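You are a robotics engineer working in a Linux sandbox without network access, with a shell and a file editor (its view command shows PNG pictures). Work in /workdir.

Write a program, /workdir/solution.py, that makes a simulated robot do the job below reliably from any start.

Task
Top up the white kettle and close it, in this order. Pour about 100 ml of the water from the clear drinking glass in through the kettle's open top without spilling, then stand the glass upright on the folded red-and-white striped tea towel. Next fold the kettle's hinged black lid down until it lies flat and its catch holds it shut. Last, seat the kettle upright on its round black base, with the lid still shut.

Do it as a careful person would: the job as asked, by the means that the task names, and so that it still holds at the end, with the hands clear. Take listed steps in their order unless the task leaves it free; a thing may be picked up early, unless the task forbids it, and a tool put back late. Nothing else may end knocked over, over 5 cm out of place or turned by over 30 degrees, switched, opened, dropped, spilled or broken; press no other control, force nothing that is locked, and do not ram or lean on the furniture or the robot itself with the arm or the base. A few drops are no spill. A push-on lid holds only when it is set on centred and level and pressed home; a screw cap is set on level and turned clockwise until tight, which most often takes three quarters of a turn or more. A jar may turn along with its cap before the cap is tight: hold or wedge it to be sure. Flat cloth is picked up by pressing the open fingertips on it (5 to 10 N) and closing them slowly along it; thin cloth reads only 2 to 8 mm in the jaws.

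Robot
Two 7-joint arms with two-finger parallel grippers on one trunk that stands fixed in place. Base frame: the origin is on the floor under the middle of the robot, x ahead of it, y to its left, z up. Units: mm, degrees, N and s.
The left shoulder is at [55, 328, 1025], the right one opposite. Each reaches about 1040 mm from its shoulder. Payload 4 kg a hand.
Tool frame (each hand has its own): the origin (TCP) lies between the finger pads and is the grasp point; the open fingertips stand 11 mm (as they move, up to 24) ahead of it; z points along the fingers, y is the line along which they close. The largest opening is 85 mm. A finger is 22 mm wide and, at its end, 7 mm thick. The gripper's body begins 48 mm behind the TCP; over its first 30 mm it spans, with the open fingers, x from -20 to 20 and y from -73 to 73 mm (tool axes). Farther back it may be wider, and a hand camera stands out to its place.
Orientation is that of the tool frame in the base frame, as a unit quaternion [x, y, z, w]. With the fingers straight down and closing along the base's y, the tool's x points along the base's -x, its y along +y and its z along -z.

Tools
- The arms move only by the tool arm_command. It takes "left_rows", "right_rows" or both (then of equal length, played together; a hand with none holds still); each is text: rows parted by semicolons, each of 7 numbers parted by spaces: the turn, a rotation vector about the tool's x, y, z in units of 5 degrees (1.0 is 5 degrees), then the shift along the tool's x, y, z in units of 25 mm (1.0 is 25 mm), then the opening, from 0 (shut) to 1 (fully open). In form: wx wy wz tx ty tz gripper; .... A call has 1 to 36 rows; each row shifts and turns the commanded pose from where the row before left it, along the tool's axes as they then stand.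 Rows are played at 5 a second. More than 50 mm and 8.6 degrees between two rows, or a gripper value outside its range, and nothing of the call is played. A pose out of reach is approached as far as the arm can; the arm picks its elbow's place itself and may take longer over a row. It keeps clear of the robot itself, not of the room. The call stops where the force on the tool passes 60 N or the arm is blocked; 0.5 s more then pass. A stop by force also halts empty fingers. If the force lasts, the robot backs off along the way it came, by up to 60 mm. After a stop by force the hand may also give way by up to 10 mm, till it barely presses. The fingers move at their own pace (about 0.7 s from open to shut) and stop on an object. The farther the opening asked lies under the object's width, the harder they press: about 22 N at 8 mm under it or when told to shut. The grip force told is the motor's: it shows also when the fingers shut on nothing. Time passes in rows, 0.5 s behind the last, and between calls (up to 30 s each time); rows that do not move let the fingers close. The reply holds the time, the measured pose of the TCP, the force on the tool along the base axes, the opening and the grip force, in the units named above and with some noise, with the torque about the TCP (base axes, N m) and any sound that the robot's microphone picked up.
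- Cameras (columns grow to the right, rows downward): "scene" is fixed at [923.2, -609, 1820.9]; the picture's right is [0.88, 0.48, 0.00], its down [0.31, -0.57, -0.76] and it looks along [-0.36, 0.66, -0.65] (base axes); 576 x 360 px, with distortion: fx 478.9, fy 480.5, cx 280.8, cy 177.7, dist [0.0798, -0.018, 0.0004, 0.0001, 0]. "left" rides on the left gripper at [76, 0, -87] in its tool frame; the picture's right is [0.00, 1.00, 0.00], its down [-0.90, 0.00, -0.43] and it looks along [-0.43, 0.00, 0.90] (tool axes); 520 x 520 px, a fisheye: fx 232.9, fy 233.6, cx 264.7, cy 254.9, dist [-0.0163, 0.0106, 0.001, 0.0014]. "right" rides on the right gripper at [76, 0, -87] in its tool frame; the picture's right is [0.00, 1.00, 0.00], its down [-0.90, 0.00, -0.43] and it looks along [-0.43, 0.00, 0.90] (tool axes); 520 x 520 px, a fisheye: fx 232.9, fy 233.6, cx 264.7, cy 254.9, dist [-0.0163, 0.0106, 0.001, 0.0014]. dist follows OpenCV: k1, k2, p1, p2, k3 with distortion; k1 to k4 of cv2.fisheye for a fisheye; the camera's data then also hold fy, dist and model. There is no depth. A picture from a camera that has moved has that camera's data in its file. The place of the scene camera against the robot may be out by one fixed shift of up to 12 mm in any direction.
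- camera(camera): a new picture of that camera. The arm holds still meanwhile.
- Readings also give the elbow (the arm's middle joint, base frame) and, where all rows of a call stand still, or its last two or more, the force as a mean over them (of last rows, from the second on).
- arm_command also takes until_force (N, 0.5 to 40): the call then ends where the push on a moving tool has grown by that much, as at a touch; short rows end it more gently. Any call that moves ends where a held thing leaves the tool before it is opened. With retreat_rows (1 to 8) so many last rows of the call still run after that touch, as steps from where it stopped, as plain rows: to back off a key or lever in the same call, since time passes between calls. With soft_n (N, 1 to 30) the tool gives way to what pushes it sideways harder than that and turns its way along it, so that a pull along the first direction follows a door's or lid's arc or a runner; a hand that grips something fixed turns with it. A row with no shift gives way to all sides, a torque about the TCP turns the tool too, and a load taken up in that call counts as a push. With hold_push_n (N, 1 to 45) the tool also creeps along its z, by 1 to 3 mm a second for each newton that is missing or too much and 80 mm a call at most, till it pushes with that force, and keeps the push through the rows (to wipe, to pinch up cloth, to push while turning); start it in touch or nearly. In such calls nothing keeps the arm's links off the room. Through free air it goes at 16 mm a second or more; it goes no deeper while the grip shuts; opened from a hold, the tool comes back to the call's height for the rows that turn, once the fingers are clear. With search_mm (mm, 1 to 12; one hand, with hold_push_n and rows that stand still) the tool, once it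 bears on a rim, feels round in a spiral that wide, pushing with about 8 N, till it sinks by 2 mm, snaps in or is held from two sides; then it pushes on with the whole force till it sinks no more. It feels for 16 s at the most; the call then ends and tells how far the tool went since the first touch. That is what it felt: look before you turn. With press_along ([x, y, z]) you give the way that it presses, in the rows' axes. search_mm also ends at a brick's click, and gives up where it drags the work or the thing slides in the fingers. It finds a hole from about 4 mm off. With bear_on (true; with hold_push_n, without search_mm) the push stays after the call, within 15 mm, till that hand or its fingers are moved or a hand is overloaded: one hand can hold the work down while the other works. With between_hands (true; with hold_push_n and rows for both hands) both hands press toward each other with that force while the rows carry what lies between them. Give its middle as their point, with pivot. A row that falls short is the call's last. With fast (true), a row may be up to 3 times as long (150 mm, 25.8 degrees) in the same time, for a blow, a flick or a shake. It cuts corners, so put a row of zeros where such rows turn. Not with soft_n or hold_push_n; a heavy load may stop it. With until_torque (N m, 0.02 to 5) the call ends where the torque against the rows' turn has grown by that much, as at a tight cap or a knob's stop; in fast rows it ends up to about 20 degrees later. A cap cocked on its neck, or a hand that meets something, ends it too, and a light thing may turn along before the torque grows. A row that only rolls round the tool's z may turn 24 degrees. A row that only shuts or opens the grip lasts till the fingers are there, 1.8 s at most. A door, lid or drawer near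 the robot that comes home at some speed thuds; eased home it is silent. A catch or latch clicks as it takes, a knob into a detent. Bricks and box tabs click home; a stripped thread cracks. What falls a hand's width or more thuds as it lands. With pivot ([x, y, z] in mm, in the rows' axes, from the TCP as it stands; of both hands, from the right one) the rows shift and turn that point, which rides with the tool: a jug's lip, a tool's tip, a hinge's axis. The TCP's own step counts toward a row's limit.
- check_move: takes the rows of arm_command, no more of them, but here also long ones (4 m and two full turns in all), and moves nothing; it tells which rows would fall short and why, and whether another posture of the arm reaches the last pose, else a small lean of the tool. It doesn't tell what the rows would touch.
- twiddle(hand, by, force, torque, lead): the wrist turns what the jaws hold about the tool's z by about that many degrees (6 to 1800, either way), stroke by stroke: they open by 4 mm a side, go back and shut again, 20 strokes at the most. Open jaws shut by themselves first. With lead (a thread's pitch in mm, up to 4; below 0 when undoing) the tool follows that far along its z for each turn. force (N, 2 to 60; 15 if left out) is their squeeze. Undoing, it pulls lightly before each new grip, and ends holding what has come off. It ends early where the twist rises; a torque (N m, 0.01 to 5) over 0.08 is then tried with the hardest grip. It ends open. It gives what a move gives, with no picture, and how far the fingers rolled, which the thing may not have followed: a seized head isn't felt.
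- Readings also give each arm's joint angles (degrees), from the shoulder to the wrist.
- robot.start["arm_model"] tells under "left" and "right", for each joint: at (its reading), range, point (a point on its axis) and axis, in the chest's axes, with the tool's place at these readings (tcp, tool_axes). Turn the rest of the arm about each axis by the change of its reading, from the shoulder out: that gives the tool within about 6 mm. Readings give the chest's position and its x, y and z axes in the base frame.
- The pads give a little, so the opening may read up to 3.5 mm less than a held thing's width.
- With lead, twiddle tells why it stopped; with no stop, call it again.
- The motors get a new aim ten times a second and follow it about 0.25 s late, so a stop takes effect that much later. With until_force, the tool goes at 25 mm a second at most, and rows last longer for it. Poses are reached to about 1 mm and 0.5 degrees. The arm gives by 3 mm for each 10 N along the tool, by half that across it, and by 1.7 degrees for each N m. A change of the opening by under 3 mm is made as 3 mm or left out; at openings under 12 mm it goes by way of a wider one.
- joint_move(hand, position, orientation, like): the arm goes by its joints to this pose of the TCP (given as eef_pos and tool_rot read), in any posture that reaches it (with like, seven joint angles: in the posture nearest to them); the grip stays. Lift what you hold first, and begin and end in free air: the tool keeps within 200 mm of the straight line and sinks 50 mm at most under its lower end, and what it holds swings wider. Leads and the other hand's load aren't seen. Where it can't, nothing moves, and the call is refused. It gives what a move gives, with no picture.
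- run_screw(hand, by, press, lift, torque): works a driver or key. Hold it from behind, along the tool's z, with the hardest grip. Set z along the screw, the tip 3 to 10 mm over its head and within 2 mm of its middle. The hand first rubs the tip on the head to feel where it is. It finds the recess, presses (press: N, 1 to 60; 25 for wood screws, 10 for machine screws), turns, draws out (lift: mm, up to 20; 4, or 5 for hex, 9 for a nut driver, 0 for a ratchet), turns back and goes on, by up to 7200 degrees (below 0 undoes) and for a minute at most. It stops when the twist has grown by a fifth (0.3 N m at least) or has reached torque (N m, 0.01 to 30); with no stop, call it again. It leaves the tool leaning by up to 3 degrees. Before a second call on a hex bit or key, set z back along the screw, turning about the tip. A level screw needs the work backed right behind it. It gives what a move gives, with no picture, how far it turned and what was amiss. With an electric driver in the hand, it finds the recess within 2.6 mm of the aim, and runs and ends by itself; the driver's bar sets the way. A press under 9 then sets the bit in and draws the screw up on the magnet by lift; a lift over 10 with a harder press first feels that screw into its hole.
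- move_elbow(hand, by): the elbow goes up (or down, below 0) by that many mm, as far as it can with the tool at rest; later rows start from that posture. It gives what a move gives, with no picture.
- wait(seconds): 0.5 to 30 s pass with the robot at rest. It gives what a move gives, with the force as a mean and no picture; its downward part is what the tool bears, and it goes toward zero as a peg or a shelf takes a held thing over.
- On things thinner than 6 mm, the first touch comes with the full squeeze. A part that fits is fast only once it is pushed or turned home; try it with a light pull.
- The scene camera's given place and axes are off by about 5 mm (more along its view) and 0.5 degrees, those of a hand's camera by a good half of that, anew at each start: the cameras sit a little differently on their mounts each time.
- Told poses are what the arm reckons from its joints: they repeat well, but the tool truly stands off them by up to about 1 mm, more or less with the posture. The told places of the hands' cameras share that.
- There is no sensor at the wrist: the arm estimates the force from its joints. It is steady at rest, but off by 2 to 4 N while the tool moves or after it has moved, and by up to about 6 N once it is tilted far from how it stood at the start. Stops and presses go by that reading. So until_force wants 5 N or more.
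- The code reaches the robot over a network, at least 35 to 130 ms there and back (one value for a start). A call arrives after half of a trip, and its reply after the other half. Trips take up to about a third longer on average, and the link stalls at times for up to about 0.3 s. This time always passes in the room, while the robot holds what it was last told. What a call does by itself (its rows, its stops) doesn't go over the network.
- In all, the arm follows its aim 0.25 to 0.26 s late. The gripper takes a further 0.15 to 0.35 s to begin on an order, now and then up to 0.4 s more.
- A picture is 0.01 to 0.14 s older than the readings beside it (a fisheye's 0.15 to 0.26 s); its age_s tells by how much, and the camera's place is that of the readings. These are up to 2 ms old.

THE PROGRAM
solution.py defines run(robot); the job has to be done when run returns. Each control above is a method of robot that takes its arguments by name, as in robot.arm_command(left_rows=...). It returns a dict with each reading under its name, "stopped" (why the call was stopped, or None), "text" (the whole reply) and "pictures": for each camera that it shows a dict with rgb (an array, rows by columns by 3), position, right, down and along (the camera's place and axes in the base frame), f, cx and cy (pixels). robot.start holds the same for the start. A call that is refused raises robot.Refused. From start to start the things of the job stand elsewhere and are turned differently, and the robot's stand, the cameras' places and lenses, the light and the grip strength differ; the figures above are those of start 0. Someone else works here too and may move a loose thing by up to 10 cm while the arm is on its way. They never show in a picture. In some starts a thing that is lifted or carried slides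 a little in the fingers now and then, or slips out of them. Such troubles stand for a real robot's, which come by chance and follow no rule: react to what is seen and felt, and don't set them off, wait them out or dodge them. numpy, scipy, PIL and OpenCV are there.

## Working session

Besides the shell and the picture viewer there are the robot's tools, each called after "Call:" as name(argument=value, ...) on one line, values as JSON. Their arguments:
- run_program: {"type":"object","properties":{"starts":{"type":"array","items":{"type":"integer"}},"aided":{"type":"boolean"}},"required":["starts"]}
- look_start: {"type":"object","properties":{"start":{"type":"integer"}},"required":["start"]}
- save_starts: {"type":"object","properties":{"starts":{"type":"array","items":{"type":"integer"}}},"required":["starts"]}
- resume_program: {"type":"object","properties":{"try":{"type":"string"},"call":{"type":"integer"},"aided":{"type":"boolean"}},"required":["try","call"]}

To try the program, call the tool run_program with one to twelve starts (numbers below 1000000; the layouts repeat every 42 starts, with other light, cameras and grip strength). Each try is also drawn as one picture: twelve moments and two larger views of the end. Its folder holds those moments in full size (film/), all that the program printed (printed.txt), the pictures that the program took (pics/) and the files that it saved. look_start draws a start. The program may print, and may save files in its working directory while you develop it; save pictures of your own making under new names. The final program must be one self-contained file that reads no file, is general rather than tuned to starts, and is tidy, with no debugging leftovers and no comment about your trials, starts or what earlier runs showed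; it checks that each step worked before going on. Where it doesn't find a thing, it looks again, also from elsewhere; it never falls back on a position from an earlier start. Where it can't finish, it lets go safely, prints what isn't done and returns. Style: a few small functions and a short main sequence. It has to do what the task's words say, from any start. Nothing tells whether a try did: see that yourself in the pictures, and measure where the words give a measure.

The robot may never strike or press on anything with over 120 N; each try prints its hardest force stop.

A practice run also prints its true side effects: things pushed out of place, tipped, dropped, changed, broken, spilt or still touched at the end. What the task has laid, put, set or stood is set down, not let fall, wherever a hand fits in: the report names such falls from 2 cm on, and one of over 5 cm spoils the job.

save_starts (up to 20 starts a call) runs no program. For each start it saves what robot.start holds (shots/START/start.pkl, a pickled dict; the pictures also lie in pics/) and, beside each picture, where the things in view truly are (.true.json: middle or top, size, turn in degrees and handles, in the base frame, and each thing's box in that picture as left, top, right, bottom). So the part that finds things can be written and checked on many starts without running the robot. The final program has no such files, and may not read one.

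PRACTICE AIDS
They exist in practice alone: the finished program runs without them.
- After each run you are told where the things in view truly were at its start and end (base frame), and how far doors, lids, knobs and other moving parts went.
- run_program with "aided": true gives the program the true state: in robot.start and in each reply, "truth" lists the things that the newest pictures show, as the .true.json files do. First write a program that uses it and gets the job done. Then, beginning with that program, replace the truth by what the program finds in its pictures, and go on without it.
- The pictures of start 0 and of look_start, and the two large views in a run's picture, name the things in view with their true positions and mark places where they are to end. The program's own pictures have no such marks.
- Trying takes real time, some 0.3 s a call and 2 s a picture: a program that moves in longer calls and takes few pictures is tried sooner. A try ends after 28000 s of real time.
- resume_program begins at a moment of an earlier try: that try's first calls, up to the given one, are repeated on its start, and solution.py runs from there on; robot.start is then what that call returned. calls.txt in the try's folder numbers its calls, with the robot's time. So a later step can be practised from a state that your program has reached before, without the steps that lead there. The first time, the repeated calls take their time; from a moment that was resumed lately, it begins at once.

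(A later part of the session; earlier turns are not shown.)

```bash
cd /workdir/dev; cat p3.py
```

```text
# ---------------------------------------------------------------- the things

GLASS_TOP, GLASS_RADIUS = 92.0, 39.0
KETTLE_TOP, MOUTH_RADIUS = 196.0, 61.0
HINGE, LID_OPEN = np.array([63.0, 0.0, 199.0]), 82.0
HANDLE = line([(66, 0, 178), (108, 0, 178), (126, 0, 158), (126, 0, 55), (108, 0, 35), (78, 0, 35)])
TOWEL_TOP, BASE_FLOOR, BASE_TOP, BASE_RADIUS = 17.0, 17.0, 23.0, 89.5
STAR = 11 * np.vstack([np.eye(3), -np.eye(3)])


def lid_frame(angle):
    """The lid's frame in the kettle's; it lies along -x from the hinge."""
    return pose(HINGE, (0, angle, 0))


def lid_shape(angle):
    lid = lathe((61, 0), (20, 12), (12, 28)) - [61, 0, 0]
    return placed(lid_frame(angle), lid[lid[:, 0] > -110])


MAST, COLUMN = line([(-30, 0, 900), (-30, 0, 1600)], 25), lathe((80, -150), (80, 60), step=30)
SWITCH = line([(78, 0, 20), (115, 0, 20)]) @ pose(turn=59 * UP)[:3, :3]
SHAPES = {"kettle": np.vstack([lathe((78, 0), (78, 20), (MOUTH_RADIUS, KETTLE_TOP)),
                               line([(-64, 0, 165), (-81, 0, KETTLE_TOP)]),
                               (np.vstack([HANDLE, SWITCH])[:, None] + STAR).reshape(-1, 3)]),
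          "glass": lathe((34, 0), (GLASS_RADIUS + 1, GLASS_TOP)),
          "towel": grid(np.arange(-80, 81, 16), np.arange(-80, 81, 16), [TOWEL_TOP]).reshape(-1, 3),
          "base": lathe((BASE_RADIUS, 0), (BASE_RADIUS, BASE_TOP)),
          "bottle": lathe((31, 0), (31, 130), (18, 165), (18, 188)),
          "tin": lathe((37, 0), (37, 82))}


class World(dict):
    """The pose of each thing by its name, with the walls, the robot's resting parts and the lid's angle."""

    def __init__(self, walls, own_body, tiles=None):
        self.walls, self.own_body, self.tiles = walls, own_body, tiles
        self.lid_angle, self.found, self.done_with = LID_OPEN, {}, ()
        self.fill, self.to_keep, self.allowance = 0, None, 9.5

    def shape(self, name):
        return np.vstack([SHAPES[name], lid_shape(self.lid_angle)]) if name == "kettle" else SHAPES[name]

    @property
    def off_centre(self):
        return np.hypot(*(self["kettle"] - self["base"])[:2, 3])

    @property
    def over_base(self):
        return self.off_centre < 100

    @property
    def misfit(self):
        """How badly the kettle sits: a tilted one is not centred by the dish, so each degree counts as a mm."""
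        return self.off_centre + tilt_of(self["kettle"])

    @property
    def seated(self):
        return self.misfit < self.allowance

    def resting(self, name, place):
        """The pose of a thing that stands under the place; the kettle may stand in its base or on the rim."""
        off_centre = self.but(kettle=place).off_centre if name == "kettle" else np.inf
        return pose(np.interp(off_centre, [10, 30, 90, 165], [BASE_FLOOR, BASE_TOP, BASE_TOP, 0]) * UP) @ standing(place)

    def but(self, **poses):
        """A copy in which the named things stand elsewhere."""
        other = copy.copy(self)
        other.update(poses)
        return other


# ---------------------------------------------------------------- planning

ENOUGH, LEAST = 25.0, 5.0
SHOULDER_TORQUE = 35.3
LEANS = np.array([0, 20, -20, 40, -40, 60, -60, 80, -80])


def hand_spheres(opening):
    half = opening / 2
    paired = np.array([(0, half + 4, 8, 10), (0, half + 5, -12, 11), (0, half + 10, -35, 15),
                       (0, 30 + 0.55 * half, -62, 21), (0, 14, -105, 36), (50, 22, -162, 28)])
    single = [(0, 0, -70, 22), (76, 0, -97, 26), (0, 0, -140, 40), (0, 0, -180, 40), (0, 0, -220, 40),
              (0, 0, -260, 42), (0, 0, -HAND, 55)]
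    return np.vstack([paired, paired * [1, -1, 1, 1], single])


class Room:
    """Tells by how many mm a way keeps clear of the things, the walls and the ends of the arm's reach and strength."""

    def __init__(self, arm, world, without=(), held=None, opening=OPEN):
        self.arm, self.walls, self.spheres = arm, world.walls, hand_spheres(opening)
        name, grip = held or (None, None)
        self.kettle_in_hand = grip[:3, 3] if name == "kettle" else None
        if held and name not in without:
            load = placed(grip, world.shape(name)[::5 if name == "glass" else 13])
            self.spheres = np.vstack([self.spheres, np.c_[load, np.zeros(len(load))]])
        self.things = cKDTree(np.vstack([world.own_body] + [
            placed(world[other], world.shape(other)) for other in world if other not in (name, *without)]))

    def clearance(self, points):
        walls = np.min(self.walls[1] - points @ self.walls[0].T, -1, initial=np.inf)
        return np.min([self.things.query(points, distance_upper_bound=110)[0], walls], 0)

    def strength(self, poses, elbows):
        """The torque that the second joint has to spare with the kettle, as a margin; low down a sag does little harm."""
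        if self.kettle_in_hand is None:
            return np.inf
        foot = placed(poses, self.kettle_in_hand[None])
        arms = [(point - self.arm.shoulder)[..., :2] for point in (elbows, wrist_of(poses)[:, None], poses[:, None, :3, 3], foot)]
        moment = sum(weight * arm for weight, arm in zip((19.5, 19.4, 10.4, 15.0), arms)) / 1000
        spare = SHOULDER_TORQUE - np.sum(moment * unit(arms[0]), -1)
        return np.where(foot[..., 2] > WORKTOP + LOW, LEAST + 20 * spare, ENOUGH + 1.5 * spare)

    def margins(self, poses, leans, by_rows=False):
        """The margin at each pose for each lean. In rows the elbow drifts with the wrist, most if that is straight."""
        wrists = wrist_of(poses)[:, None]
        span = np.linalg.norm(wrists - self.arm.shoulder, axis=-1)
        reach = np.minimum(UPPER_ARM + FOREARM - span, span - 250) + 0 * leans
        if reach.min() < -10:
            return reach
        elbows = self.arm.elbow_for(wrists, leans[..., None])
        bend = np.degrees(np.arccos(np.sum(unit(wrists - elbows) * poses[:, None, :3, 2], -1).clip(-1, 1)))
        limb = np.concatenate([np.linspace(wrists, elbows, 5)[1:], [elbows + by_rows * (wrists - wrists[0])]])
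        limb = np.minimum(self.clearance(limb), limb[..., 2] - WORKTOP) - np.reshape([45, 45, 50, 65, 65], (-1, 1, 1))
        centres = placed(poses, self.spheres[:, :3])
        hand = np.minimum(self.clearance(centres), centres[..., 2] - WORKTOP + 15) - self.spheres[:, 3]
        wrist = np.minimum(2 * (115 - bend), 8 + bend if by_rows else np.inf)
        return np.min(np.broadcast_arrays(reach, wrist, limb.min(0), hand.min(1, keepdims=True),
                                          self.strength(poses, elbows)), 0)

    def scores(self, plan):
        """The plan's least margin for each lean of the elbow."""
        return self.margins(blend(plan, 25, 12), LEANS, by_rows=True).min(0)

    def best_score(self, plans):
        best = -np.inf
        for plan in plans.values():
            if best < ENOUGH:
                best = max(best, self.scores(plan).max())
        return min(best, ENOUGH)

    def detours(self, start, goal):
        """States above and around the ends and the middle of a way."""
        middle = blend([start[0], goal[0]], np.inf, np.inf, 2)[1]
        for place, lean, up in itertools.product((start[0], middle, goal[0]), {start[1], goal[1]}, (0, 80, 170, 270)):
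            ahead, out = (heading(bearing(way)) for way in (place[:3, 2], place[:3, 3] - self.arm.shoulder))
            for shift in (0 * out, -110 * ahead, -200 * out, 130 * out):
                yield pose(shift + up * UP) @ place, lean
        for place, swing, up in itertools.product((start, goal), (-40, 40), (0, 170)):
            yield pose(up * UP) @ place[0], place[1] + swing

    def leg(self, start, end):
        """The close poses from one (pose, lean) state to another, with their leans and margins."""
        poses = blend([start[0], end[0]], 25, 5, abs(end[1] - start[1]) / 5)
        leans = np.linspace(start[1], end[1], len(poses))[:, None]
        return poses, leans, self.margins(poses, leans)

    def route(self, start, joints, plan, lean):
        """The shortest and clearest legs to a plan's start, after which the joints can follow it; None if there are none."""
        arm, goal = self.arm, (plan[0], lean)
        least = min(LEAST, *(self.leg(end, end)[2].min() - 3 for end in (start, goal)))
        states = [start, goal] + [via for via in self.detours(start, goal) if self.leg(via, via)[2].min() > LEAST]
        places = np.array([np.r_[place[:3, 3], wrist_of(place), 3 * lean] for place, lean in states])
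        lengths = np.linalg.norm(places[:, None] - places, axis=2) + 60 * (1 - np.eye(len(states)))
        queue, reached, best = [], {}, (np.inf, None)

        def branch(here, cost, joints, legs):
            for there in set(range(1, len(states))) - {here}:
                estimate = cost + lengths[here, there] + lengths[there, 1]
                heapq.heappush(queue, (estimate, len(queue), id(legs), cost, here, there, joints, legs))

        branch(0, 0, joints, [])
        for _ in range(600):
            if not queue or queue[0][0] > 0.8 * best[0]:
                break
            *_, cost, here, there, joints, legs = heapq.heappop(queue)
            poses, leans, margins = self.leg(states[here], states[there])
            postures = arm.postures(poses, leans, joints)
            cost += lengths[here, there] * (1 + np.mean(np.maximum(2 * ENOUGH - margins, 0) ** 2) / 400)
            node = (there, *np.sign(postures[-1, [1, 5]]))
            if margins.min() > least and arm.allows(postures) and cost < reached.get(node, np.inf):
                reached[node], legs = cost, legs + [(poses[1:], postures[1:])]
                branch(there, cost, postures[-1], legs)
                if there == 1 and cost < best[0] and self.suits(plan, lean, postures[-1]):
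                    best = cost, legs
        return best[1]

    def suits(self, plan, lean, joints):
        """Whether the joints can follow the plan. An open, level hand needs its wrist bent upward, to turn its load later."""
        picking = self.arm.opening == OPEN and plan[0][2, 2] > -0.52 and len(plan) > 1
        return not (picking and joints[5] > 0) and self.arm.allows(self.arm.postures(blend(plan, 25, 5), lean, joints))


def ranked(room, plans, start):
    """The keys and leans of the plans that are clear and suit the joints; the clearest and nearest come first."""
    choices, tried = [], []
    for key, plan in plans.items():
        mm, degrees = apart(start, plan[0])
        for lean, score in zip(LEANS, room.scores(plan)):
            if score > LEAST:
                effort = mm / 150 + degrees / 30 + abs(lean) / 40
                choices.append((min(score, ENOUGH) * (1 - effort / 40) + min(score, 1.5 * ENOUGH) / 10, key, lean))
    for _, key, lean in sorted(choices, key=lambda choice: -choice[0]):
        joints = room.arm.postures(plans[key][0][None], lean, np.zeros(7))[0]
        flipped = joints - [0, 0, 0, 0, np.copysign(180, joints[4]), 2 * joints[5], np.copysign(180, joints[6])]
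        if tried.count(key) < 2 and (room.suits(plans[key], lean, joints) or room.suits(plans[key], lean, flipped)):
            tried.append(key)
            yield key, lean


YAWS = range(-180, 180, 10)
CAMERA = np.array([76.0, 0.0, -87.0])
PINCH_OPENING, HOOK_OPENING = 38.0, 60.0
GLASS_GRIPS = {15: (55, 6), 30: (32, 5)}


def glass_grip(pitch):
    """The glass's pose in the tool; a steeper hand takes it nearer to its rim."""
    under_rim, short = GLASS_GRIPS[pitch]
    return np.linalg.inv(tool((-short, 0, GLASS_TOP - under_rim), 0, pitch))


def kettle_grip(side):
    """The kettle's pose in the tool: one finger hooks under the handle's bend, the other backs its bar."""
    return np.linalg.inv(tool((125.5, 14 * side, 121), 90 * side, 10, 50 * side))


def view_plans(world, point, load=None):
    """Poses that look at the point past the kettle; a load stays upright."""
    if load:
        views = [pose(point + 150 * UP - 230 * heading(yaw), yaw * UP) @ np.linalg.inv(load[1]) for yaw in YAWS]
    else:
        views = [tool(point + rise * UP - back * heading(yaw), yaw, pitch)
                 for yaw in YAWS for pitch, back, rise in ((30, 230, 160), (35, 150, 130), (60, 60, 170))]
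    spheres = blockers(world, "glass")
    spheres = spheres * (np.linalg.norm((spheres[:, :3] - point)[:, :2], axis=1).min(initial=np.inf) > 40)
    return {key: [view] for key, view in enumerate(views) if not hidden(placed(view, CAMERA[None]), point, spheres)}


def take_plans(world, grip):
    plans = {}
    for yaw in YAWS:
        grasp = pose(world["glass"][:3, 3], yaw * UP) @ np.linalg.inv(grip)
        plans[yaw] = [pose(-80 * heading(yaw) + 10 * UP) @ grasp, grasp, pose(50 * UP) @ grasp]
    return plans


def pouring(world, grip, yaw, side, tilt):
    """The tool's pose with the glass tilted sideways and its lip just past the mouth's middle."""
    toward = heading(yaw + 90 * side)
    height = KETTLE_TOP + np.interp(tilt, [0, 35, 60], [125, 98, 72])
    lip = world["kettle"][:3, 3] + 10 * toward + height * UP
    upright = pose(lip - GLASS_RADIUS * toward - GLASS_TOP * UP, yaw * UP)
    return turned(upright, tilt * np.cross(UP, toward), lip) @ np.linalg.inv(grip)


def pour_plans(world, grip):
    plans = {}
    for yaw, side in itertools.product(YAWS, (1, -1)):
        tilts = [pouring(world, grip, yaw, side, tilt) for tilt in (0, 25, 50, 77)]
        plans[yaw, side] = [pose(-110 * heading(yaw) + 10 * UP) @ tilts[0], *tilts]
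    return plans


def stand_plans(world, grip):
    plans = {}
    for yaw in YAWS:
        down = pose(world["towel"][:3, 3] + TOWEL_TOP * UP, yaw * UP) @ np.linalg.inv(grip)
        back = -heading(yaw)
        plans[yaw] = [pose(80 * back + 90 * UP) @ down, pose(20 * UP) @ down, down, pose(75 * back + 20 * UP) @ down]
    return plans


def pinch_plans(world, goal):
    """Pinch the kettle's handle or rim, where the hand clears the lid, and slide the kettle to the goal."""
    kettle, hand, lid = world["kettle"], hand_spheres(PINCH_OPENING), cKDTree(lid_shape(world.lid_angle))
    pinches = [tool((120, 0, 165), 180, pitch) for pitch in (20, 40)]
    pinches += [tool((105, 0, 176), yaw, pitch) for yaw, pitch in ((180, 70), (0, 70), (0, 50))]
    for spot, side, pitch in itertools.product((-135, -115, -95, -75, 75, 95, 115, 135), (90, -90), (45, 60, 80)):
        pinches.append(tool(54 * heading(spot) + 5 * heading(spot + side) + (KETTLE_TOP - 12) * UP, spot + side, pitch))
    ways = [(pose(60 * UP) @ pinch, pinch) for pinch in pinches]
    if apart(kettle, goal)[0] < 20:
        bars = [tool((126, 0, 100), yaw, pitch) for pitch in (10, 30) for yaw in range(80, 281, 25)]
        ways += [(bar @ pose(-60 * UP), bar @ pose(5 * UP)) for bar in bars]
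    plans = {}
    for key, (ready, pinch) in enumerate(ways):
        if np.min(lid.query(placed(blend([ready, pinch], 10, 90), hand[:, :3]))[0] - hand[:, 3]) > 8:
            plans[key] = [kettle @ ready, *blend([kettle, goal], 25, 10) @ pinch, goal @ ready]
    return plans


def lid_plans(world):
    """From the side, the shut fingertips follow the back of the lid down, beside its knob."""
    plans = {}
    for side, yaw, pitch in itertools.product((1, -1), (70, 90, 110, 135, 160), (25, 35, 50)):
        def pushing(angle, gap):
            tip = lid_frame(angle) @ [-86, -28 * side, gap, 1]
            return world["kettle"] @ tool(tip[:3], yaw * side, pitch) @ pose(-18 * UP)

        ready = pushing(LID_OPEN, 42)
        arc = [pushing(angle, 18) for angle in np.linspace(LID_OPEN, 12, 7)]
        plans[side, yaw, pitch] = [ready @ pose(-90 * UP), ready, *arc, pushing(0, 18), pushing(0, 78)]
    return plans


def draw_plans(world, pull):
    """The shut fingertips press on the base's dish and draw it along."""
    plans = {}
    for yaw, pitch in itertools.product(YAWS, (35, 50)):
        press = tool(world["base"][:3, 3] + pull + BASE_FLOOR * UP, yaw, pitch) @ pose((11, 0, -21))
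        plans[yaw, pitch] = [pose(shift) @ press for shift in (60 * UP, -7 * UP, pull - 7 * UP, pull + 60 * UP)]
    return plans


def hook_plan(world, side):
    """The kettle is lifted clear of the cord, unless it is over its base already."""
    hooked = world["kettle"] @ np.linalg.inv(kettle_grip(side))
    low = pose(-14 * UP) @ hooked
    return [low @ pose(-70 * UP), low, hooked] + [pose(95 * UP) @ hooked] * int(not world.over_base)


def seating(world, grip, yaw):
    """The pose of the tool, pointing along yaw, with the kettle in the base's dish."""
    hand = np.linalg.inv(grip)
    return pose(world["base"][:3, 3] + BASE_FLOOR * UP, (yaw - bearing(hand[:3, 2])) * UP) @ hand


def seat_plans(arm, world, grip, short):
    """Come down short of a base that is too far off for the arm's strength, and go on just over its rim."""
    inward = short * heading(bearing(arm.shoulder - world["base"][:3, 3]))
    shifts = [pose(shift) for shift in (inward + 85 * UP, inward + 14 * UP, 14 * UP, 0 * UP)]
    return {yaw: list(shifts @ seating(world, grip, yaw)) for yaw in range(-180, 180, 5)}


def from_afar(plans):
    """The plans that lead somewhere, begun 100 mm farther back."""
    return {key: [pose(100 * unit((plan[0] - plan[1])[:3, 3])) @ plan[0], *plan] for key, plan in plans.items() if plan[1:]}


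def seat_score(arm, world, grip):
    """How well the kettle can be seated with that grip, and how far short of the base it then comes down."""
    room = Room(arm, world, ("base",), ("kettle", grip), HOOK_OPENING)
    scores = {short: room.best_score(seat_plans(arm, world, grip, short)) for short in (0, 15, 30, 45, 60)}
    return max((min(score, 20) - short / 2 - 50 * (score < 3 * LEAST), short) for short, score in scores.items())


def hook_score(arm, world, side):
    return Room(arm, world, ("kettle",), ("kettle", kettle_grip(side))).best_score({side: hook_plan(world, side)})


def lid_score(arm, world):
    return Room(arm, world, ("kettle",), opening=0).best_score(lid_plans(world)) if world.lid_angle else ENOUGH


def pour_score(arm, world, pitch):
    grip = glass_grip(pitch)
    return Room(arm, world, (), ("glass", grip), 76).best_score(pour_plans(world, grip))


def glass_score(arm, world, pitch):
    """How well the glass can be taken and stood with the hand at that pitch."""
    room, grip = Room(arm, world, ("glass", "towel")), glass_grip(pitch)
    return min(room.best_score(take_plans(world, grip)), room.best_score(stand_plans(world, grip)))


def can_slide(arm, world, stages):
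    """Whether the kettle keeps clear of the other things on its way, and can be pinched for each stroke."""
    room = Room(arm, world, ("kettle",), opening=PINCH_OPENING)
    clear = room.clearance(placed(blend(stages, 15, 8), SHAPES["kettle"])).min(1)
    return clear.min() > min(clear[0] - 2, 10) and all(
        room.best_score(pinch_plans(world.but(kettle=start), end)) > 2 * LEAST for start, end in zip(stages, stages[1:]))


def next_stroke(arm, world, score):
    """The first stroke toward the place where the kettle scores best, for the least turning and drawing nearer."""
    kettle = world["kettle"]
    best, stroke, inward = score(world), None, (arm.shoulder - kettle[:3, 3]) * [1, 1, 0]
    pulls = [pull for pull in (0, 60, 120, 180) if not pull or np.linalg.norm(inward) - pull > 600]
    for cost, turn, pull in sorted((4 + abs(turn) / 25 + pull / 30, turn, pull)
                                   for turn in range(-165, 166, 15) for pull in pulls if turn or pull):
        drawn, spun = pose(pull * unit(inward)) @ kettle, kettle @ pose(turn=turn * UP)
        goal = drawn @ pose(turn=turn * UP)
        if ENOUGH - cost > best and (value := score(world.but(kettle=goal)) - cost) > best:
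            ways = ([kettle, drawn, goal], [kettle, spun, goal]) if turn and pull else ([kettle, goal],)
            for degrees, way in itertools.product((61, 31), ways):
                if can_slide(arm, world, stages := blend(way, 75, degrees)):
                    best, stroke = value, np.linalg.inv(kettle) @ stages[1]
                    break
    return stroke
```

```bash
cd /workdir/dev; cat p2c.py p2d.py; cat devw.py aid.py mka.sh
```

```text
# ---------------------------------------------------------------- finding the things
# An edge is three rows: a point, the way from it to the brighter side, and the surface's normal. It shows
# where the view grazes that surface; a border between colours has a zero normal and shows from all sides.

def round_edges(profile, bright=1, step=6):
    """The outline of a round surface; the profile gives radius, height and the normal's rise."""
    return np.vstack([np.stack([ring(r, z, 48), -bright * normals, normals], 1) for r, z, rise in line(profile, step)
                      for normals in [ring(*heading(rise)[:2], 48)]])


def border(points, toward_bright):
    return np.stack(np.broadcast_arrays(points, toward_bright, 0.0), 1)


def bar_edges(curve, radius):
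    """The outline of a dark bar that bends in the xz plane."""
    across = np.cross(unit(np.gradient(curve, axis=0)), [0, 1, 0])
    normals = np.vstack([x * across + [0, y, 0] for x, y, _ in ring(1, 0, 48)])
    return np.stack([np.tile(curve, (48, 1)) + radius * normals, normals, normals], 1)


def moved(transform, edges):
    return edges @ transform[:3, :3].T + np.outer([1, 0, 0], transform[:3, 3])


# For each thing: its traits in a picture, how much they vary, and the outline of what has these traits.
LOOKS = {"kettle": ((0.6, -0.09, 0.05, 0.05), (0.3, 0.06, 0.05, 0.2),
                    [(75, 13.5, -70), (78.5, 20, 0), (77.5, 45, 3), (74, 80, 6), (62, 188, 6)]),
         "towel": ((0, 0.5, 0.03, 0), (9, 0.25, 0.1, 9), [(88, 14, -80), (88, 16, 80)]),
         "base": ((-0.5, -0.07, 0.07, 0.1), (0.18, 0.04, 0.03, 0.2), [(88, 0, -80), (89.5, 2, 0), (89, 21, 0), (87, 23, 80)]),
         "bottle": ((0.55, -0.33, 0.13, 0), (0.4, 0.1, 0.06, 9), [(30, 0, -80), (31, 3, 0), (31, 135, 0), (18, 165, 80)]),
         "tin": ((-0.1, -0.22, -0.12, 0), (0.4, 0.08, 0.07, 9), [(36, 0, -80), (37, 3, 0), (37, 72, 0)]),
         "glass": ((0.07, -0.08, 0.04, 0.45), (0.14, 0.03, 0.025, 0.2), [(32, 3, -80), (34, 6, 0), (37, 58, 0), (36, 60, 80)])}
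ROUND = ("glass", "base")
BY_CHANCE = 0.08
LEAST_CONTRAST = {"kettle": 0.17, "towel": 0.45, "base": 0.12, "glass": 0.07}


def kettle_edges(lid_angle):
    lid = round_edges([(57.5, -3, -90), (58.5, -1, 0), (57.5, 1, 55), (35, 7, 75), (15, 10, 85)], -1)
    handle = line([(70, 0, 180), (100, 0, 180), (117, 0, 173), (124, 0, 156), (128.5, 0, 71), (120, 0, 51),
                   (100, 0, 42), (85, 0, 42)], 5)
    out = ring(1, 0, 72)
    mouth = out * np.interp(out[:, :1], [-1, -0.97, -0.87], [71, 63, 55.5]) + KETTLE_TOP * UP
    gauge = line([(77.5, 0, 40), (74, 0, 80), (67, 0, 143)], 4)
    return np.vstack([round_edges(LOOKS["kettle"][2], step=4), border(mouth, out), bar_edges(handle, 10.3),
                      moved(lid_frame(lid_angle) @ pose((-61.5, 0, 0)), lid[lid[:, 0, 0] > -44]),
                      *(moved(pose(turn=(9.6 * side - 102) * UP), border(gauge, (0, side, 0))) for side in (1, -1))])


def colour_edges(name):
    """The edges of what has the thing's colour; the tin has it only on its label."""
    outline = round_edges(LOOKS[name][2])
    return np.vstack([outline, border(ring(37, 75, 48), -UP)]) if name == "tin" else outline


def exact_edges(name, lid_angle):
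    """The edges by which a thing is placed exactly, each kind under the name of the image that shows it."""
    if name == "kettle":
        return {"light": kettle_edges(lid_angle)}
    if name == "towel":
        hem = line([(79, -72, 6), (79, 72, 6)], 9)
        return {"red_or_white": np.vstack([moved(pose(turn=yaw * UP), border(hem, (-depth, 0, 0)))
                                           for yaw in (0, 90, 180, 270) for depth in (2, 4, 6)])}
    outline = LOOKS[name][2]
    if name == "glass":
        dark = round_edges([(38.4 + 1.4 * x, GLASS_TOP + 1.4 * y, bearing((x, y)) % 360) for x, y, _ in ring(1, 0, 12)], -1)
    else:
        dark = np.vstack([round_edges(outline, -1), border(ring(87, BASE_TOP, 48), ring(1, 0, 48))])
    return {"light": dark, "coolness": round_edges(outline, 2.2)}


def blockers(world, fitted):
    """Spheres inside the kettle and the glass, which hide what lies behind them."""
    lid = placed(lid_frame(world.lid_angle), np.vstack([ring(38, 4, 9), ring(12, 4, 3)]) - [60, 0, 0])
    foot = np.insert(ring(70, 8, 30 * (fitted == "base")), 3, 12, axis=1)
    inside = {"kettle": np.vstack([[(0, 0, 45, 72), (0, 0, 75, 71), (0, 0, 105, 68), (0, 0, 136, 60)], foot,
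                                   np.insert(HANDLE[::2], 3, 8, axis=1), np.insert(lid, 3, 12, axis=1)]),
              "glass": np.array([(0, 0, 20, 33), (0, 0, 45, 35)]) * (fitted != "glass")}
    return np.vstack([NO_SPHERES] + [carried(world[name], inside[name]) for name in inside if name in world])


def likeness(picture, name):
    """How much each place of the picture looks like the thing, from 0 to 1."""
    traits, spread, _ = LOOKS[name]
    return cv2.blur(np.exp(-np.sum(((picture.traits - traits) / spread) ** 2, 2) / 2), (5, 5)) / 2


def small_moves(axes, sizes, about=np.zeros(3)):
    """All moves with these sizes in mm along the axes 0 to 2, and at 100 mm from the axes 3 to 5 about those."""
    moves = np.array(list(itertools.product(sizes, repeat=len(axes)))) @ np.eye(6)[list(axes)]
    return np.array([pose(about + move[:3], 0.57 * move[3:]) for move in moves]) @ pose(-about)


class Fit:
    """Tells how well poses of a thing lay its edges on those in the pictures; a rough fit goes by its colour."""

    def __init__(self, pictures, world, name, rough=False):
        self.name, self.world = name, world
        if rough:
            self.layers = [(colour_edges(name), picture, likeness(picture, name)) for picture in pictures]
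        else:
            self.layers = [(edges, picture, getattr(picture, kind))
                           for kind, edges in exact_edges(name, world.lid_angle).items() for picture in pictures]

    def in_view(self, place):
        """The layers, each with only those edges that show of a thing at the place. Of the kettle's in line, one counts."""
        spheres = blockers(self.world.but(**{self.name: place}), self.name)
        for edges, picture, image in self.layers:
            points, _, normals = moved(place, edges).swapaxes(0, 1)
            rays = unit(points - picture.eye)
            shown = np.flatnonzero(np.abs(np.sum(rays * normals, 1)) < 0.065)
            if self.name == "kettle":
                cells = np.round(rays[shown] * np.linalg.norm(place[:3, 3] - picture.eye) / 2) @ [1e8, 1e4, 1]
                shown = shown[np.unique(cells, return_index=True)[1]]
            shown = shown[picture.sees(points[shown], spheres)]
            if len(shown):
                yield edges[shown], picture, image

    def scores(self, start, moves, blur):
        """The contrast along the edges in view, for each of the small moves in the thing's own frame."""
        total = np.zeros(len(moves))
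        for edges, picture, image in self.in_view(start):
            pixel = np.linalg.norm(placed(start, edges[:, 0]) - picture.eye, axis=1, keepdims=True) / picture.data["f"]
            across = np.hypot(blur, pixel) * edges[:, 1]
            bright, dark = (picture.sample(image, placed(start @ moves, edges[:, 0] + side * across)) for side in (1, -1))
            total += np.sum(np.tanh(2 * (bright - dark)) - BY_CHANCE, 1)
        return total

    def due(self, place):
        """The least score that a thing at the place would have."""
        return LEAST_CONTRAST[self.name] * sum(len(edges) for edges, _, _ in self.in_view(place))

    def best(self, start, moves, blur, anchor=None):
        """The best score and pose of the moves; each mm from the anchor costs a point, or less for the faint base."""
        scores, places = self.scores(start, moves, blur), start @ moves
        if anchor is not None:
            scores -= np.linalg.norm((places - anchor) * [70, 70, 70, 1], axis=(1, 2)) * (0.4 if self.name == "base" else 1)
        return scores.max(), places[scores.argmax()]

    def refine(self, start):
        """Climb to the best pose near the start; gives its score too. Only a kettle in the air or on its base may tilt."""
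        if self.name == "base":
            start = self.best(start, small_moves((0, 1), np.arange(-24, 25, 2)), 1.5, start)[1]
        free = self.name == "kettle" and start[2, 3] > WORKTOP + 3
        place, axes = start, range(6) if free else (0, 1) if self.name in ROUND else (0, 1, 5)
        for step in (4, 2, 1, 0.5):
            moves = small_moves(axes, [0, step, -step], free * np.array([50, 0, 130]))
            for _ in range(5):
                (score, place), last = self.best(place, moves, max(0.7 * step, 1), start), place
                if np.allclose(place, last):
                    break
        return score, place

    def settle(self, start):
        """The best score and pose of a standing thing within some 20 mm of the start, turned any way."""
        step = 1.5 if self.name == "glass" else 4
        place = self.best(start, small_moves((0, 1), np.arange(-21, 22, step)), 0.7 * step)[1]
        if self.name in ROUND:
            return self.refine(place)
        moves = small_moves((0, 1), (0, 4, -4))
        turns = best_first(self.best(place @ pose(turn=yaw * UP), moves, 3) for yaw in np.arange(0, 360, 3.75))
        return best_first(self.refine(place) for _, place in turns[:3])[0]


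def best_first(found):
    return sorted(found, key=lambda scored: -scored[0])


def candidates(pictures, world, name, tiles, count):
    """The places on the tiles, squares of 60 mm, where the outline of the thing's colour shows best."""
    fit, moves = Fit(pictures, world, name, rough=True), small_moves((0, 1), np.arange(-25, 26, 10))
    blur, found = 0.27 * LOOKS[name][2][1][0], []
    for score, place in best_first(fit.best(pose(tile), moves, blur) for tile in tiles):
        if len(found) < count and all(apart(place, other)[0] > 3 * blur for _, other in found):
            found.append((score, place))
    return found


# ---------------------------------------------------------------- keeping track

SEEN = {"kettle": 90, "towel": 60, "base": 18, "bottle": 45, "tin": 30, "glass": 30}
BYSTANDERS = ("bottle", "tin")
NEARBY = grid(*[np.arange(-120, 121, 60)] * 2, [0]).reshape(-1, 3)


def search(pictures, world, name, tiles, *guesses):
    """The scores and poses, best first, of a standing thing on the tiles or near the guesses; a bystander's are rough."""
    found = candidates(pictures, world, name, tiles, 3)
    if name in BYSTANDERS:
        return found
    return best_first(map(Fit(pictures, world, name).settle, [*guesses, *(place for _, place in found)]))


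def is_free(world, place):
    """Whether no bystander, which might be taken for another thing, stands there."""
    return all(apart(place, world[name])[0] > 45 for name in BYSTANDERS if name in world)


def discover(pictures, world):
    """Place the things by these pictures, a bystander even if little of it shows. Tells whether all were plain."""
    plain = True
    for name, least in SEEN.items():
        score, place = search(pictures, world, name, world.tiles)[0]
        plain &= score > least
        if score > (2 if name in BYSTANDERS else least):
            world[name] = place
    return plain


def follow_up(pictures, world, name):
    """The pose of a thing at its known place or, if it fits clearly better there, nearby; None if it does not show.

    The kettle's round body fits at any turn, so even a fair score leaves its pose in doubt.
    """
    fit = Fit(pictures, world, name)
    score, place = fit.refine(world[name])
    due = fit.due(place) * (1 if name == "kettle" else 0.6)
    found = [(score, place if score > max(SEEN[name] / 2, due) else None)]
    if score < (2.5 * due if name == "kettle" else due - SEEN[name] / 6):
        guesses = [pose(shift) @ place for shift in 0.7 * NEARBY] if name in ROUND else [place]
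        tiles = [world.resting(name, pose(shift) @ place)[:3, 3] for shift in NEARBY]
        for score, other in search(pictures, world, name, tiles, *guesses):
            mm, degrees = apart(place, other)
            if score > max(SEEN[name], fit.due(other)) and is_free(world, other):
                found.append((score - SEEN[name] * (30 + mm + degrees / 2 * (name == "kettle")) / 120, other))
    return best_first(found)[0][1]


def displacement(name, before, after):
    """How far a thing has moved; the turn only counts for the kettle, at its handle."""
    mm, degrees = apart(before, after)
    return max(mm, 2 * degrees * (name == "kettle"))


def spot_bystander(pictures, world, name):
    score, place = search(pictures, world, name, world[name][:3, 3] + NEARBY if name in world else world.tiles)[0]
    if score > SEEN[name] and (name not in world or apart(place, world[name])[0] > 25):
        world[name] = place


def read_lid(pictures, world):
    """The lid's angle, open or shut; it takes clear signs to change the last one."""
    def score(angle):
        trial = world.but()
        trial.lid_angle = angle
        return Fit(pictures, trial, "kettle").best(world["kettle"], np.eye(4)[None], 2)[0] + 20 * (angle == world.lid_angle)

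    return max((0, LID_OPEN), key=score)


def fit_rim(picture, glass):
    """The pose of the held glass, which may have slid along its axis, from the dark line of its rim."""
    lines = np.tanh(3 * cv2.morphologyEx(picture.light, cv2.MORPH_BLACKHAT, np.ones((11, 11))))
    lines, rim = cv2.GaussianBlur(lines, (0, 0), 1), ring(38.3, GLASS_TOP, 120)
    slides = np.array([pose(shift) for shift in itertools.product(range(-7, 8), range(-3, 4), range(-45, 26))])
    for moves in (slides, *[small_moves((0, 1, 2, 4), np.arange(-1, 1.1, 0.5), GLASS_TOP * UP)] * 3):
        places = glass @ moves
        glass = places[picture.sample(lines, placed(places, rim)).sum(1).argmax()]
    return glass


def fit_hooked(fit, kettle):
    """The pose of the hooked kettle, which may have swung about its handle."""
    def swung(yaw):
        return kettle @ turned(np.eye(4), (-3 * np.sign(yaw), 0, yaw), np.array([118, 0, 168]))

    shifts = small_moves((0, 1, 2), np.arange(-24, 25, 8))
    far = best_first(fit.best(swung(yaw), shifts, 5) for yaw in (20, -20, 35, -35))[0][1]
    return best_first(fit.refine(guess) for guess in (kettle, swung(7), swung(-7), far))[0][1]


BOWL = np.array([(31.5, 8.0), (37.2, GLASS_TOP)])
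CAPACITY = 333.0
VOLUMES = np.arange(5.0, 300.0)
LIP_HEAD = 3.5


def volume_under(glass, levels):
    """The ml that the glass holds up to each level."""
    radii, heights = np.linspace(*BOWL, 85).T
    dry = glass[2, 3] + heights * glass[2, 2] - np.reshape(levels, (-1, 1))
    dry = np.clip(dry / np.hypot(radii * np.hypot(*glass[2, :2]), 0.6), -1, 1)
    return CAPACITY * np.average(np.arccos(dry) - dry * np.sqrt(1 - dry ** 2), 1, radii ** 2) / np.pi


def tilt_to_keep(volume):
    """The tilt at which that much stays in the glass; the flow ends with the water a little over the lip."""
    tilts = np.arange(90, 20, -2)
    kept = [volume_under(pose(turn=(0, tilt, 0)) @ pose(-BOWL[1, 0] * heading(0) - GLASS_TOP * UP), LIP_HEAD)[0]
            for tilt in tilts]
    return np.interp(volume, kept, tilts)


def fill_scores(picture, glass):
    """For each volume, how well the far edge of its surface shows; the water is darker and cooler than the air."""
    low, high = (placed(glass, ring(radius, height, 96)) for radius, height in BOWL)
    levels = np.arange(low[:, 2].min(), high[:, 2].min(), 0.25)
    part = (levels[:, None] - low[:, 2]) / (high - low)[:, 2]
    shore, up = low + part[..., None] * (high - low), 1.3 * unit(high - low)
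    far = np.sum(unit(shore - picture.eye) * unit(high - high.mean(0)), -1) > 0.25
    contrast = sum(np.tanh(3 * (picture.sample(image, shore + up) - picture.sample(image, shore - up)))
                   for image in (picture.light, -picture.coolness))
    return np.interp(VOLUMES, volume_under(glass, levels), np.sum(contrast * (far & (0 < part) & (part < 0.93)), 1))


def track_load(arm, world, pictures):
    """Correct the held thing's place in the hand; a look at the glass also tells of its fill."""
    arm.check()
    name, grip = arm.load
    if name == "glass":
        world[name] = fit_rim(pictures[0], arm.pose @ arm.first_grip)
        world.fill = world.fill + fill_scores(pictures[0], world[name])
    else:
        world[name] = fit_hooked(Fit(pictures, world, name), arm.pose @ grip)
    arm.load = name, np.linalg.inv(arm.pose) @ world[name]


def observe(arm, world, target=None):
    """Look, and correct the places of the load, the target and whatever has been moved. Tells if the target showed."""
    pictures, shown = arm.look(), False
    if arm.load:
        track_load(arm, world, pictures)
    for name in LEAST_CONTRAST:
        if name == target or name not in (arm.holding, *world.done_with):
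            place = follow_up(pictures, world, name)
            if place is not None and (name == target or displacement(name, world[name], place) > 20):
                world[name] = place
                shown |= name == target
    for name in BYSTANDERS:
        spot_bystander(pictures, world, name)
    if shown and target == "kettle":
        world.lid_angle = read_lid(pictures, world)
    return shown
# dev helpers: true world of a saved start
def true_poses(T):
    W={}
    if 'kettle' in T:
        k=T['kettle']; c=np.array(k['centre'][:2]+[0.])-33*heading(k['yaw']); c[2]=k['foot_top_z'][0] if k['tilt']==0 else k['centre'][2]-98
        W['kettle']=pose(c,k['yaw']*UP); lid=T.get('kettle lid')
        if k['tilt'] and lid and lid['centre'][2]-k['centre'][2]<115:
            d=(np.array(lid['centre'])-k['centre'])@W['kettle'][:3,:3]; ty=np.degrees(np.arctan2(d[0],d[2])-np.arctan2(4.7-33,101)); tx=-np.degrees(np.arctan2(d[1],101))
            K=pose(k['centre'],k['yaw']*UP)@pose(turn=(tx,ty,0)); W['kettle']=K@pose((-33,0,-98))
    for a,b in (('glass','drinking glass'),('towel','folded tea towel'),('base','kettle base'),('bottle','bottle of washing-up liquid'),('tin','empty condensed milk tin')):
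        if b in T:
            t=T[b]; c=t.get('centre') or t['top']; W[a]=pose(list(c[:2])+[c[2]-46 if a=='glass' else WORKTOP],t['yaw']*UP*(a=='towel'))
    return W
def idle_points(arm):
    tool_pose,points=arm.chain(arm.joints)
    spine=line([*points[1:],tool_pose[:3,3]],25)
    return np.vstack([spine[:,None]+5.5*STAR,MAST[:,None]+4*STAR]).reshape(-1,3)

# ---- dev harness: logging, and comparing perception with the truth
import pickle,sys,traceback,time
np.set_printoptions(precision=1,suppress=True,linewidth=200)
LOG=[]; TRACE=[]; TRUTH={}; META={}; FRESH=set()
class Proxy:
    def __init__(s,robot): s._r=robot; s.start=robot.start; s.Refused=robot.Refused; s.n=0; s.last=robot.start; s.note(robot.start)
    def note(s,r):
        for t in r.get('truth',[]): TRUTH.setdefault(t['name'],{}).update(t); FRESH.add(t['name'])
    def __getattr__(s,name):
        def call(**k):
            try: r=getattr(s._r,name)(**k); s.n+=1
            except s.Refused as e: print(' REFUSED',str(e)[:200],np.array(k.get('like',0)),end=''); raise
            if name=='camera':
                if k['camera']!='scene': FRESH.clear()
                s.note(r); st=[f.name for f in traceback.extract_stack()]
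                LOG.append(dict(where=[x for x in st if x in globals() and x not in('run','look','_real','_observe')],n=s.n,cam=k['camera'],pic=r['pictures'][k['camera']],truth=r.get('truth'),all=copy.deepcopy(TRUTH),last={a:b for a,b in s.last.items() if a not in('pictures','truth')}))
            elif name!='check_move':
                s.last=r; TRACE.append((s.n,name,{a:b for a,b in r.items() if a not in('pictures','truth')}))
                if 'heard' in r['text']: print(' [%d'%s.n,[l for l in r['text'].split('\n') if 'heard' in l][0][7:40]+']',end='')
            return r
        return call
LIMIT={'kettle':5,'glass':5,'base':6,'towel':22,'bottle':20,'tin':20}
def compare(world,names):
    W=true_poses(TRUTH)
    for n in names:
        if n in W and n in world:
            e,a=np.hypot(*(world[n]-W[n])[:2,3]),apart(world[n],W[n])[1]
            if e>LIMIT[n] or (n=='kettle' and a>4): print(' ERR%d %s %.0f'%(len(LOG)-2,n[:2],e)+('/%.0f'%a if n=='kettle' else ''),end='')
_observe=observe
def observe(arm,world,target=None):
    before=world.but(); load=arm.load; shown=_observe(arm,world,target)
    for l in LOG[-2:]: l.update(name=target,load=load,before=(dict(before),before.lid_angle),after=(dict(world),world.lid_angle),grip=arm.load)
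    if target and not shown: print(' UNSEEN%d'%(len(LOG)-2),target[:2],end='')
    moved_=[n for n in before if n!=arm.holding and apart(before[n],world[n])[0]>15]
    for n in moved_: print(' MOVED%d %s %.0f'%(len(LOG)-2,n[:2],apart(before[n],world[n])[0]),end='')
    if before.lid_angle!=world.lid_angle: print(' LID%.0f'%world.lid_angle,end='')
    if TRUTH: compare(world,{target,*moved_,arm.holding if not arm.hooks or world['kettle'][2,3]<960 else None})
    return shown
_survey=survey
def survey(robot):
    arm,world=_survey(robot); META.update(hand=arm.hand,walls=world.walls,cameras=arm.cameras,idle=world.own_body,world=dict(world),tiles=world.tiles,middle=worktop_middle(Picture(robot.start["pictures"]["scene"])))
    n,d=world.walls; print('%s w%d'%(arm.hand[0],len(d)),end='')
    if len(d)==2:
        for nm,ex in(('bottle',(551,98)),('tin',(452,76))):
            if nm not in world or np.abs(d-n@world[nm][:3,3]-ex).max()>20: print(' ODD',nm,nm in world and d-n@world[nm][:3,3],end='')
    compare(world,['kettle','glass','base','towel']); return arm,world
_real=run
def run(robot):
    t=time.process_time()
    try: _real(Proxy(robot))
    except Exception as e: print(' FAILED',repr(e)[:130],[(f.name,f.lineno) for f in traceback.extract_tb(sys.exc_info()[2])][2:][-4:],end='')
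    if 'kettle base' in TRUTH:
        W=true_poses(TRUTH); print(' END',(W['kettle']-W['base'])[:2,3],'z',TRUTH['kettle']['centre'][2]-1025,'tilt',TRUTH['kettle']['tilt'],end='')
    print(' cpu%.0f'%(time.process_time()-t))
    META['trace']=TRACE; META['start']={k:v for k,v in robot.start.items()}
    pickle.dump((META,LOG),open('log.pkl','wb'))
cd /workdir/dev; cat p1.py p2a.py p2b.py p3.py p2c.py p2d.py p4.py devw.py aid.py "$@" > ../solution.py; python -m py_compile ../solution.py
```

```bash
cd /workdir; ls runs | tail -30; cat dev/ds.py dev/lk.py dev/pv.py dev/ed.py dev/tr.py; cat runs/062_start8414/printed.txt; ls runs/062_start8414 runs/062_start8414/pics
```

```text
054_start6310
054_start6322
054_start8401
054_start8403
054_start8404
054_start8405
054_start8407
054_start8415
054_start8417
054_start8426
054_start8436
055_start8436
056_start6336
057_start6300
058_start6308
059_start4236
060_start4236
061_start6336
062_start8400
062_start8406
062_start8408
062_start8409
062_start8411
062_start8412
062_start8413
062_start8414
062_start8416
062_start8418
062_start8419
062_start8420
# dataset from logs
import pickle,sys,glob,time,os
for f in('p1','p2a','p2b','p3','p2c','p2d','p4','devw'): exec(open(f+'.py').read())
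import util
np.set_printoptions(precision=1,suppress=True,linewidth=200)
class R: pass
def arm_at(D,reply,h=None):
    r=R(); r.start=D.M['start']; a=Arm(r,h or D.M['hand']); a.reply=reply; return a
def load_run(d):
    M,L=pickle.load(open(f'/workdir/runs/{d}/log.pkl','rb')); D=R(); D.name=d; D.M=M; D.L=L
    if 'middle' in M: D.plane=M['middle']+grid(*[np.arange(-600, 600, 2.5)] * 2, [0])[:, :, 0]
    c=f'/workdir/runs/{d}/cal.pkl'
    if 'cameras' in M: D.err,D.granite=zip(*M['cameras'].values())
    elif os.path.exists(c): D.err,D.bare,D.granite=pickle.load(open(c,'rb'))
    return D
def pic(D,i):
    l=D.L[i]; k=int(l['cam']=='scene')
    return Picture(l['pic'],np.vstack([arm_at(D,l['last'],h).body for h in('left','right')]),D.err[k],D.granite[k])
def true_at(D,i):
    j=i+1 if i+1<len(D.L) and D.L[i]['cam']!='scene' and D.L[i+1]['cam']=='scene' else i
    return true_poses(D.L[j]['all'])
def world_at(D,i,when='before'):
    w=World(D.M['walls'],D.M['idle'],D.M.get('tiles')); w.update(D.L[i][when][0]); w.lid_angle=D.L[i][when][1]; return w
def names(pat='0[3-9]*'):
    return [d.split('/')[-2] for d in sorted(glob.glob(f'/workdir/runs/{pat}/log.pkl'))]
from ov import *
# lk.py run:index:name ... -> hand+scene overlays of the program's answer, with scores at before/after/truth
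ims=[]
for a in sys.argv[1:]:
    d,i,n=a.split(':'); i=int(i); d=names('*_start'+d)[-1] if '_' not in d else d; D=load_run(d); W=true_at(D,i)
    wb,wa=world_at(D,i),world_at(D,i,'after'); ps=[pic(D,i),pic(D,i+1)]
    if D.L[i]['load']: wb[D.L[i]['load'][0]]=wa[D.L[i]['load'][0]]
    sc=lambda P,pp=ps:Fit(pp,wb,n).refine(P)[0]
    print(a,D.L[i]['where'],'before %.0f after %.0f'%(sc(wb[n]),sc(wa[n])),'truth %.0f (%.0f+%.0f)'%(sc(W[n]),sc(W[n],ps[:1]),sc(W[n],ps[1:])) if n in W else '')
    for p in ps:
        im=np.clip(255*(p.data['rgb']/255.)**0.7,0,255).astype(np.uint8); s=400/im.shape[0] if im.shape[0]==520 else 1.6
        c=p.project(wa[n][None,:3,3])[0]; o=np.zeros(2) if im.shape[0]==520 else 200-s*c
        im=cv2.warpAffine(im,np.array([[s,0,o[0]],[0,s,o[1]]]),(400,400))
        for P,col in ((wa[n],(255,0,0)),)+(((W[n],(0,255,0)),) if n in W else ()):
            E=moved(P,np.vstack(list(exact_edges(n,wa.lid_angle).values()))); E=E[np.abs(np.sum(unit(E[:,0]-p.eye)*E[:,2],1))<0.065]; E=E[p.sees(E[:,0],blockers(wb.but(**{n:P}),n))]
            for u in p.project(E[:,0])*s+o: cv2.circle(im,tuple(np.round(u*16).astype(int)),12,col,-1,cv2.LINE_AA,4)
        cv2.putText(im,a,(2,14),0,0.5,(255,255,0),1); ims.append(im)
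util.save('v.png',util.grid(ims,4))
from ds import *
D=load_run(sys.argv[1]); ims=[]
for a in sys.argv[3:]:
    p=D.L[int(a)]['pic']; im=np.clip(255*(p['rgb']/255.)**0.75,0,255).astype(np.uint8); s=int(sys.argv[2])
    im=cv2.resize(im,(s,s)) if im.shape[0]==520 else cv2.resize(im[:,108:468],(s,s)); cv2.putText(im,a,(2,14),0,0.5,(255,255,0),1); ims.append(im)
util.save('v.png',util.grid(ims,min(len(ims),1600//s)))
def sub(f,*pairs):
    s=open(f).read()
    for a,b in zip(pairs[::2],pairs[1::2]):
        assert s.count(a)==1,(f,s.count(a),a); s=s.replace(a,b)
    open(f,'w').write(s)
def cut(f,a,b,new):
    s=open(f).read(); i=s.index(a); j=s.index(b,i+1) if b else len(s); open(f,'w').write(s[:i]+new+s[j:])
import sys,pickle,numpy as np
np.set_printoptions(precision=0,suppress=True,linewidth=200)
M,L=pickle.load(open(f'/workdir/runs/{sys.argv[1]}/log.pkl','rb')); h=M['hand']; a,b=int(sys.argv[2]),int(sys.argv[3])
for n,name,r in M['trace']:
    if a<=n<=b: print(n,name[:7],'%.0fs'%r['time'],np.array(r[h+'_eef_pos']),'F',np.array(r[h+'_ft_force']),'w%.1f'%r[h+'_gripper_width'],'el',np.array(r[h+'_elbow']),(r['stopped'] or '')[26:70],np.array(r[h+'_joint angles']) if len(sys.argv)>4 else '')
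 again again again againTrouble: not all things can be found.
Not done: pouring the water, standing the glass on the towel, shutting the lid, seating the kettle on its base.
 cpu49
runs/062_start8414:
calls.txt
film
film.png
log.pkl
pics
printed.txt
solution.py

runs/062_start8414/pics:
000_left.json
000_left.png
000_right.json
000_right.png
000_scene.json
000_scene.png
010_left.json
010_left.png
011_scene.json
011_scene.png
014_left.json
014_left.png
015_scene.json
015_scene.png
018_left.json
018_left.png
019_scene.json
019_scene.png
027_left.json
027_left.png
028_scene.json
028_scene.png
043_left.json
043_left.png
044_scene.json
044_scene.png
049_left.json
049_left.png
050_scene.json
050_scene.png
055_left.json
055_left.png
056_scene.json
056_scene.png
```

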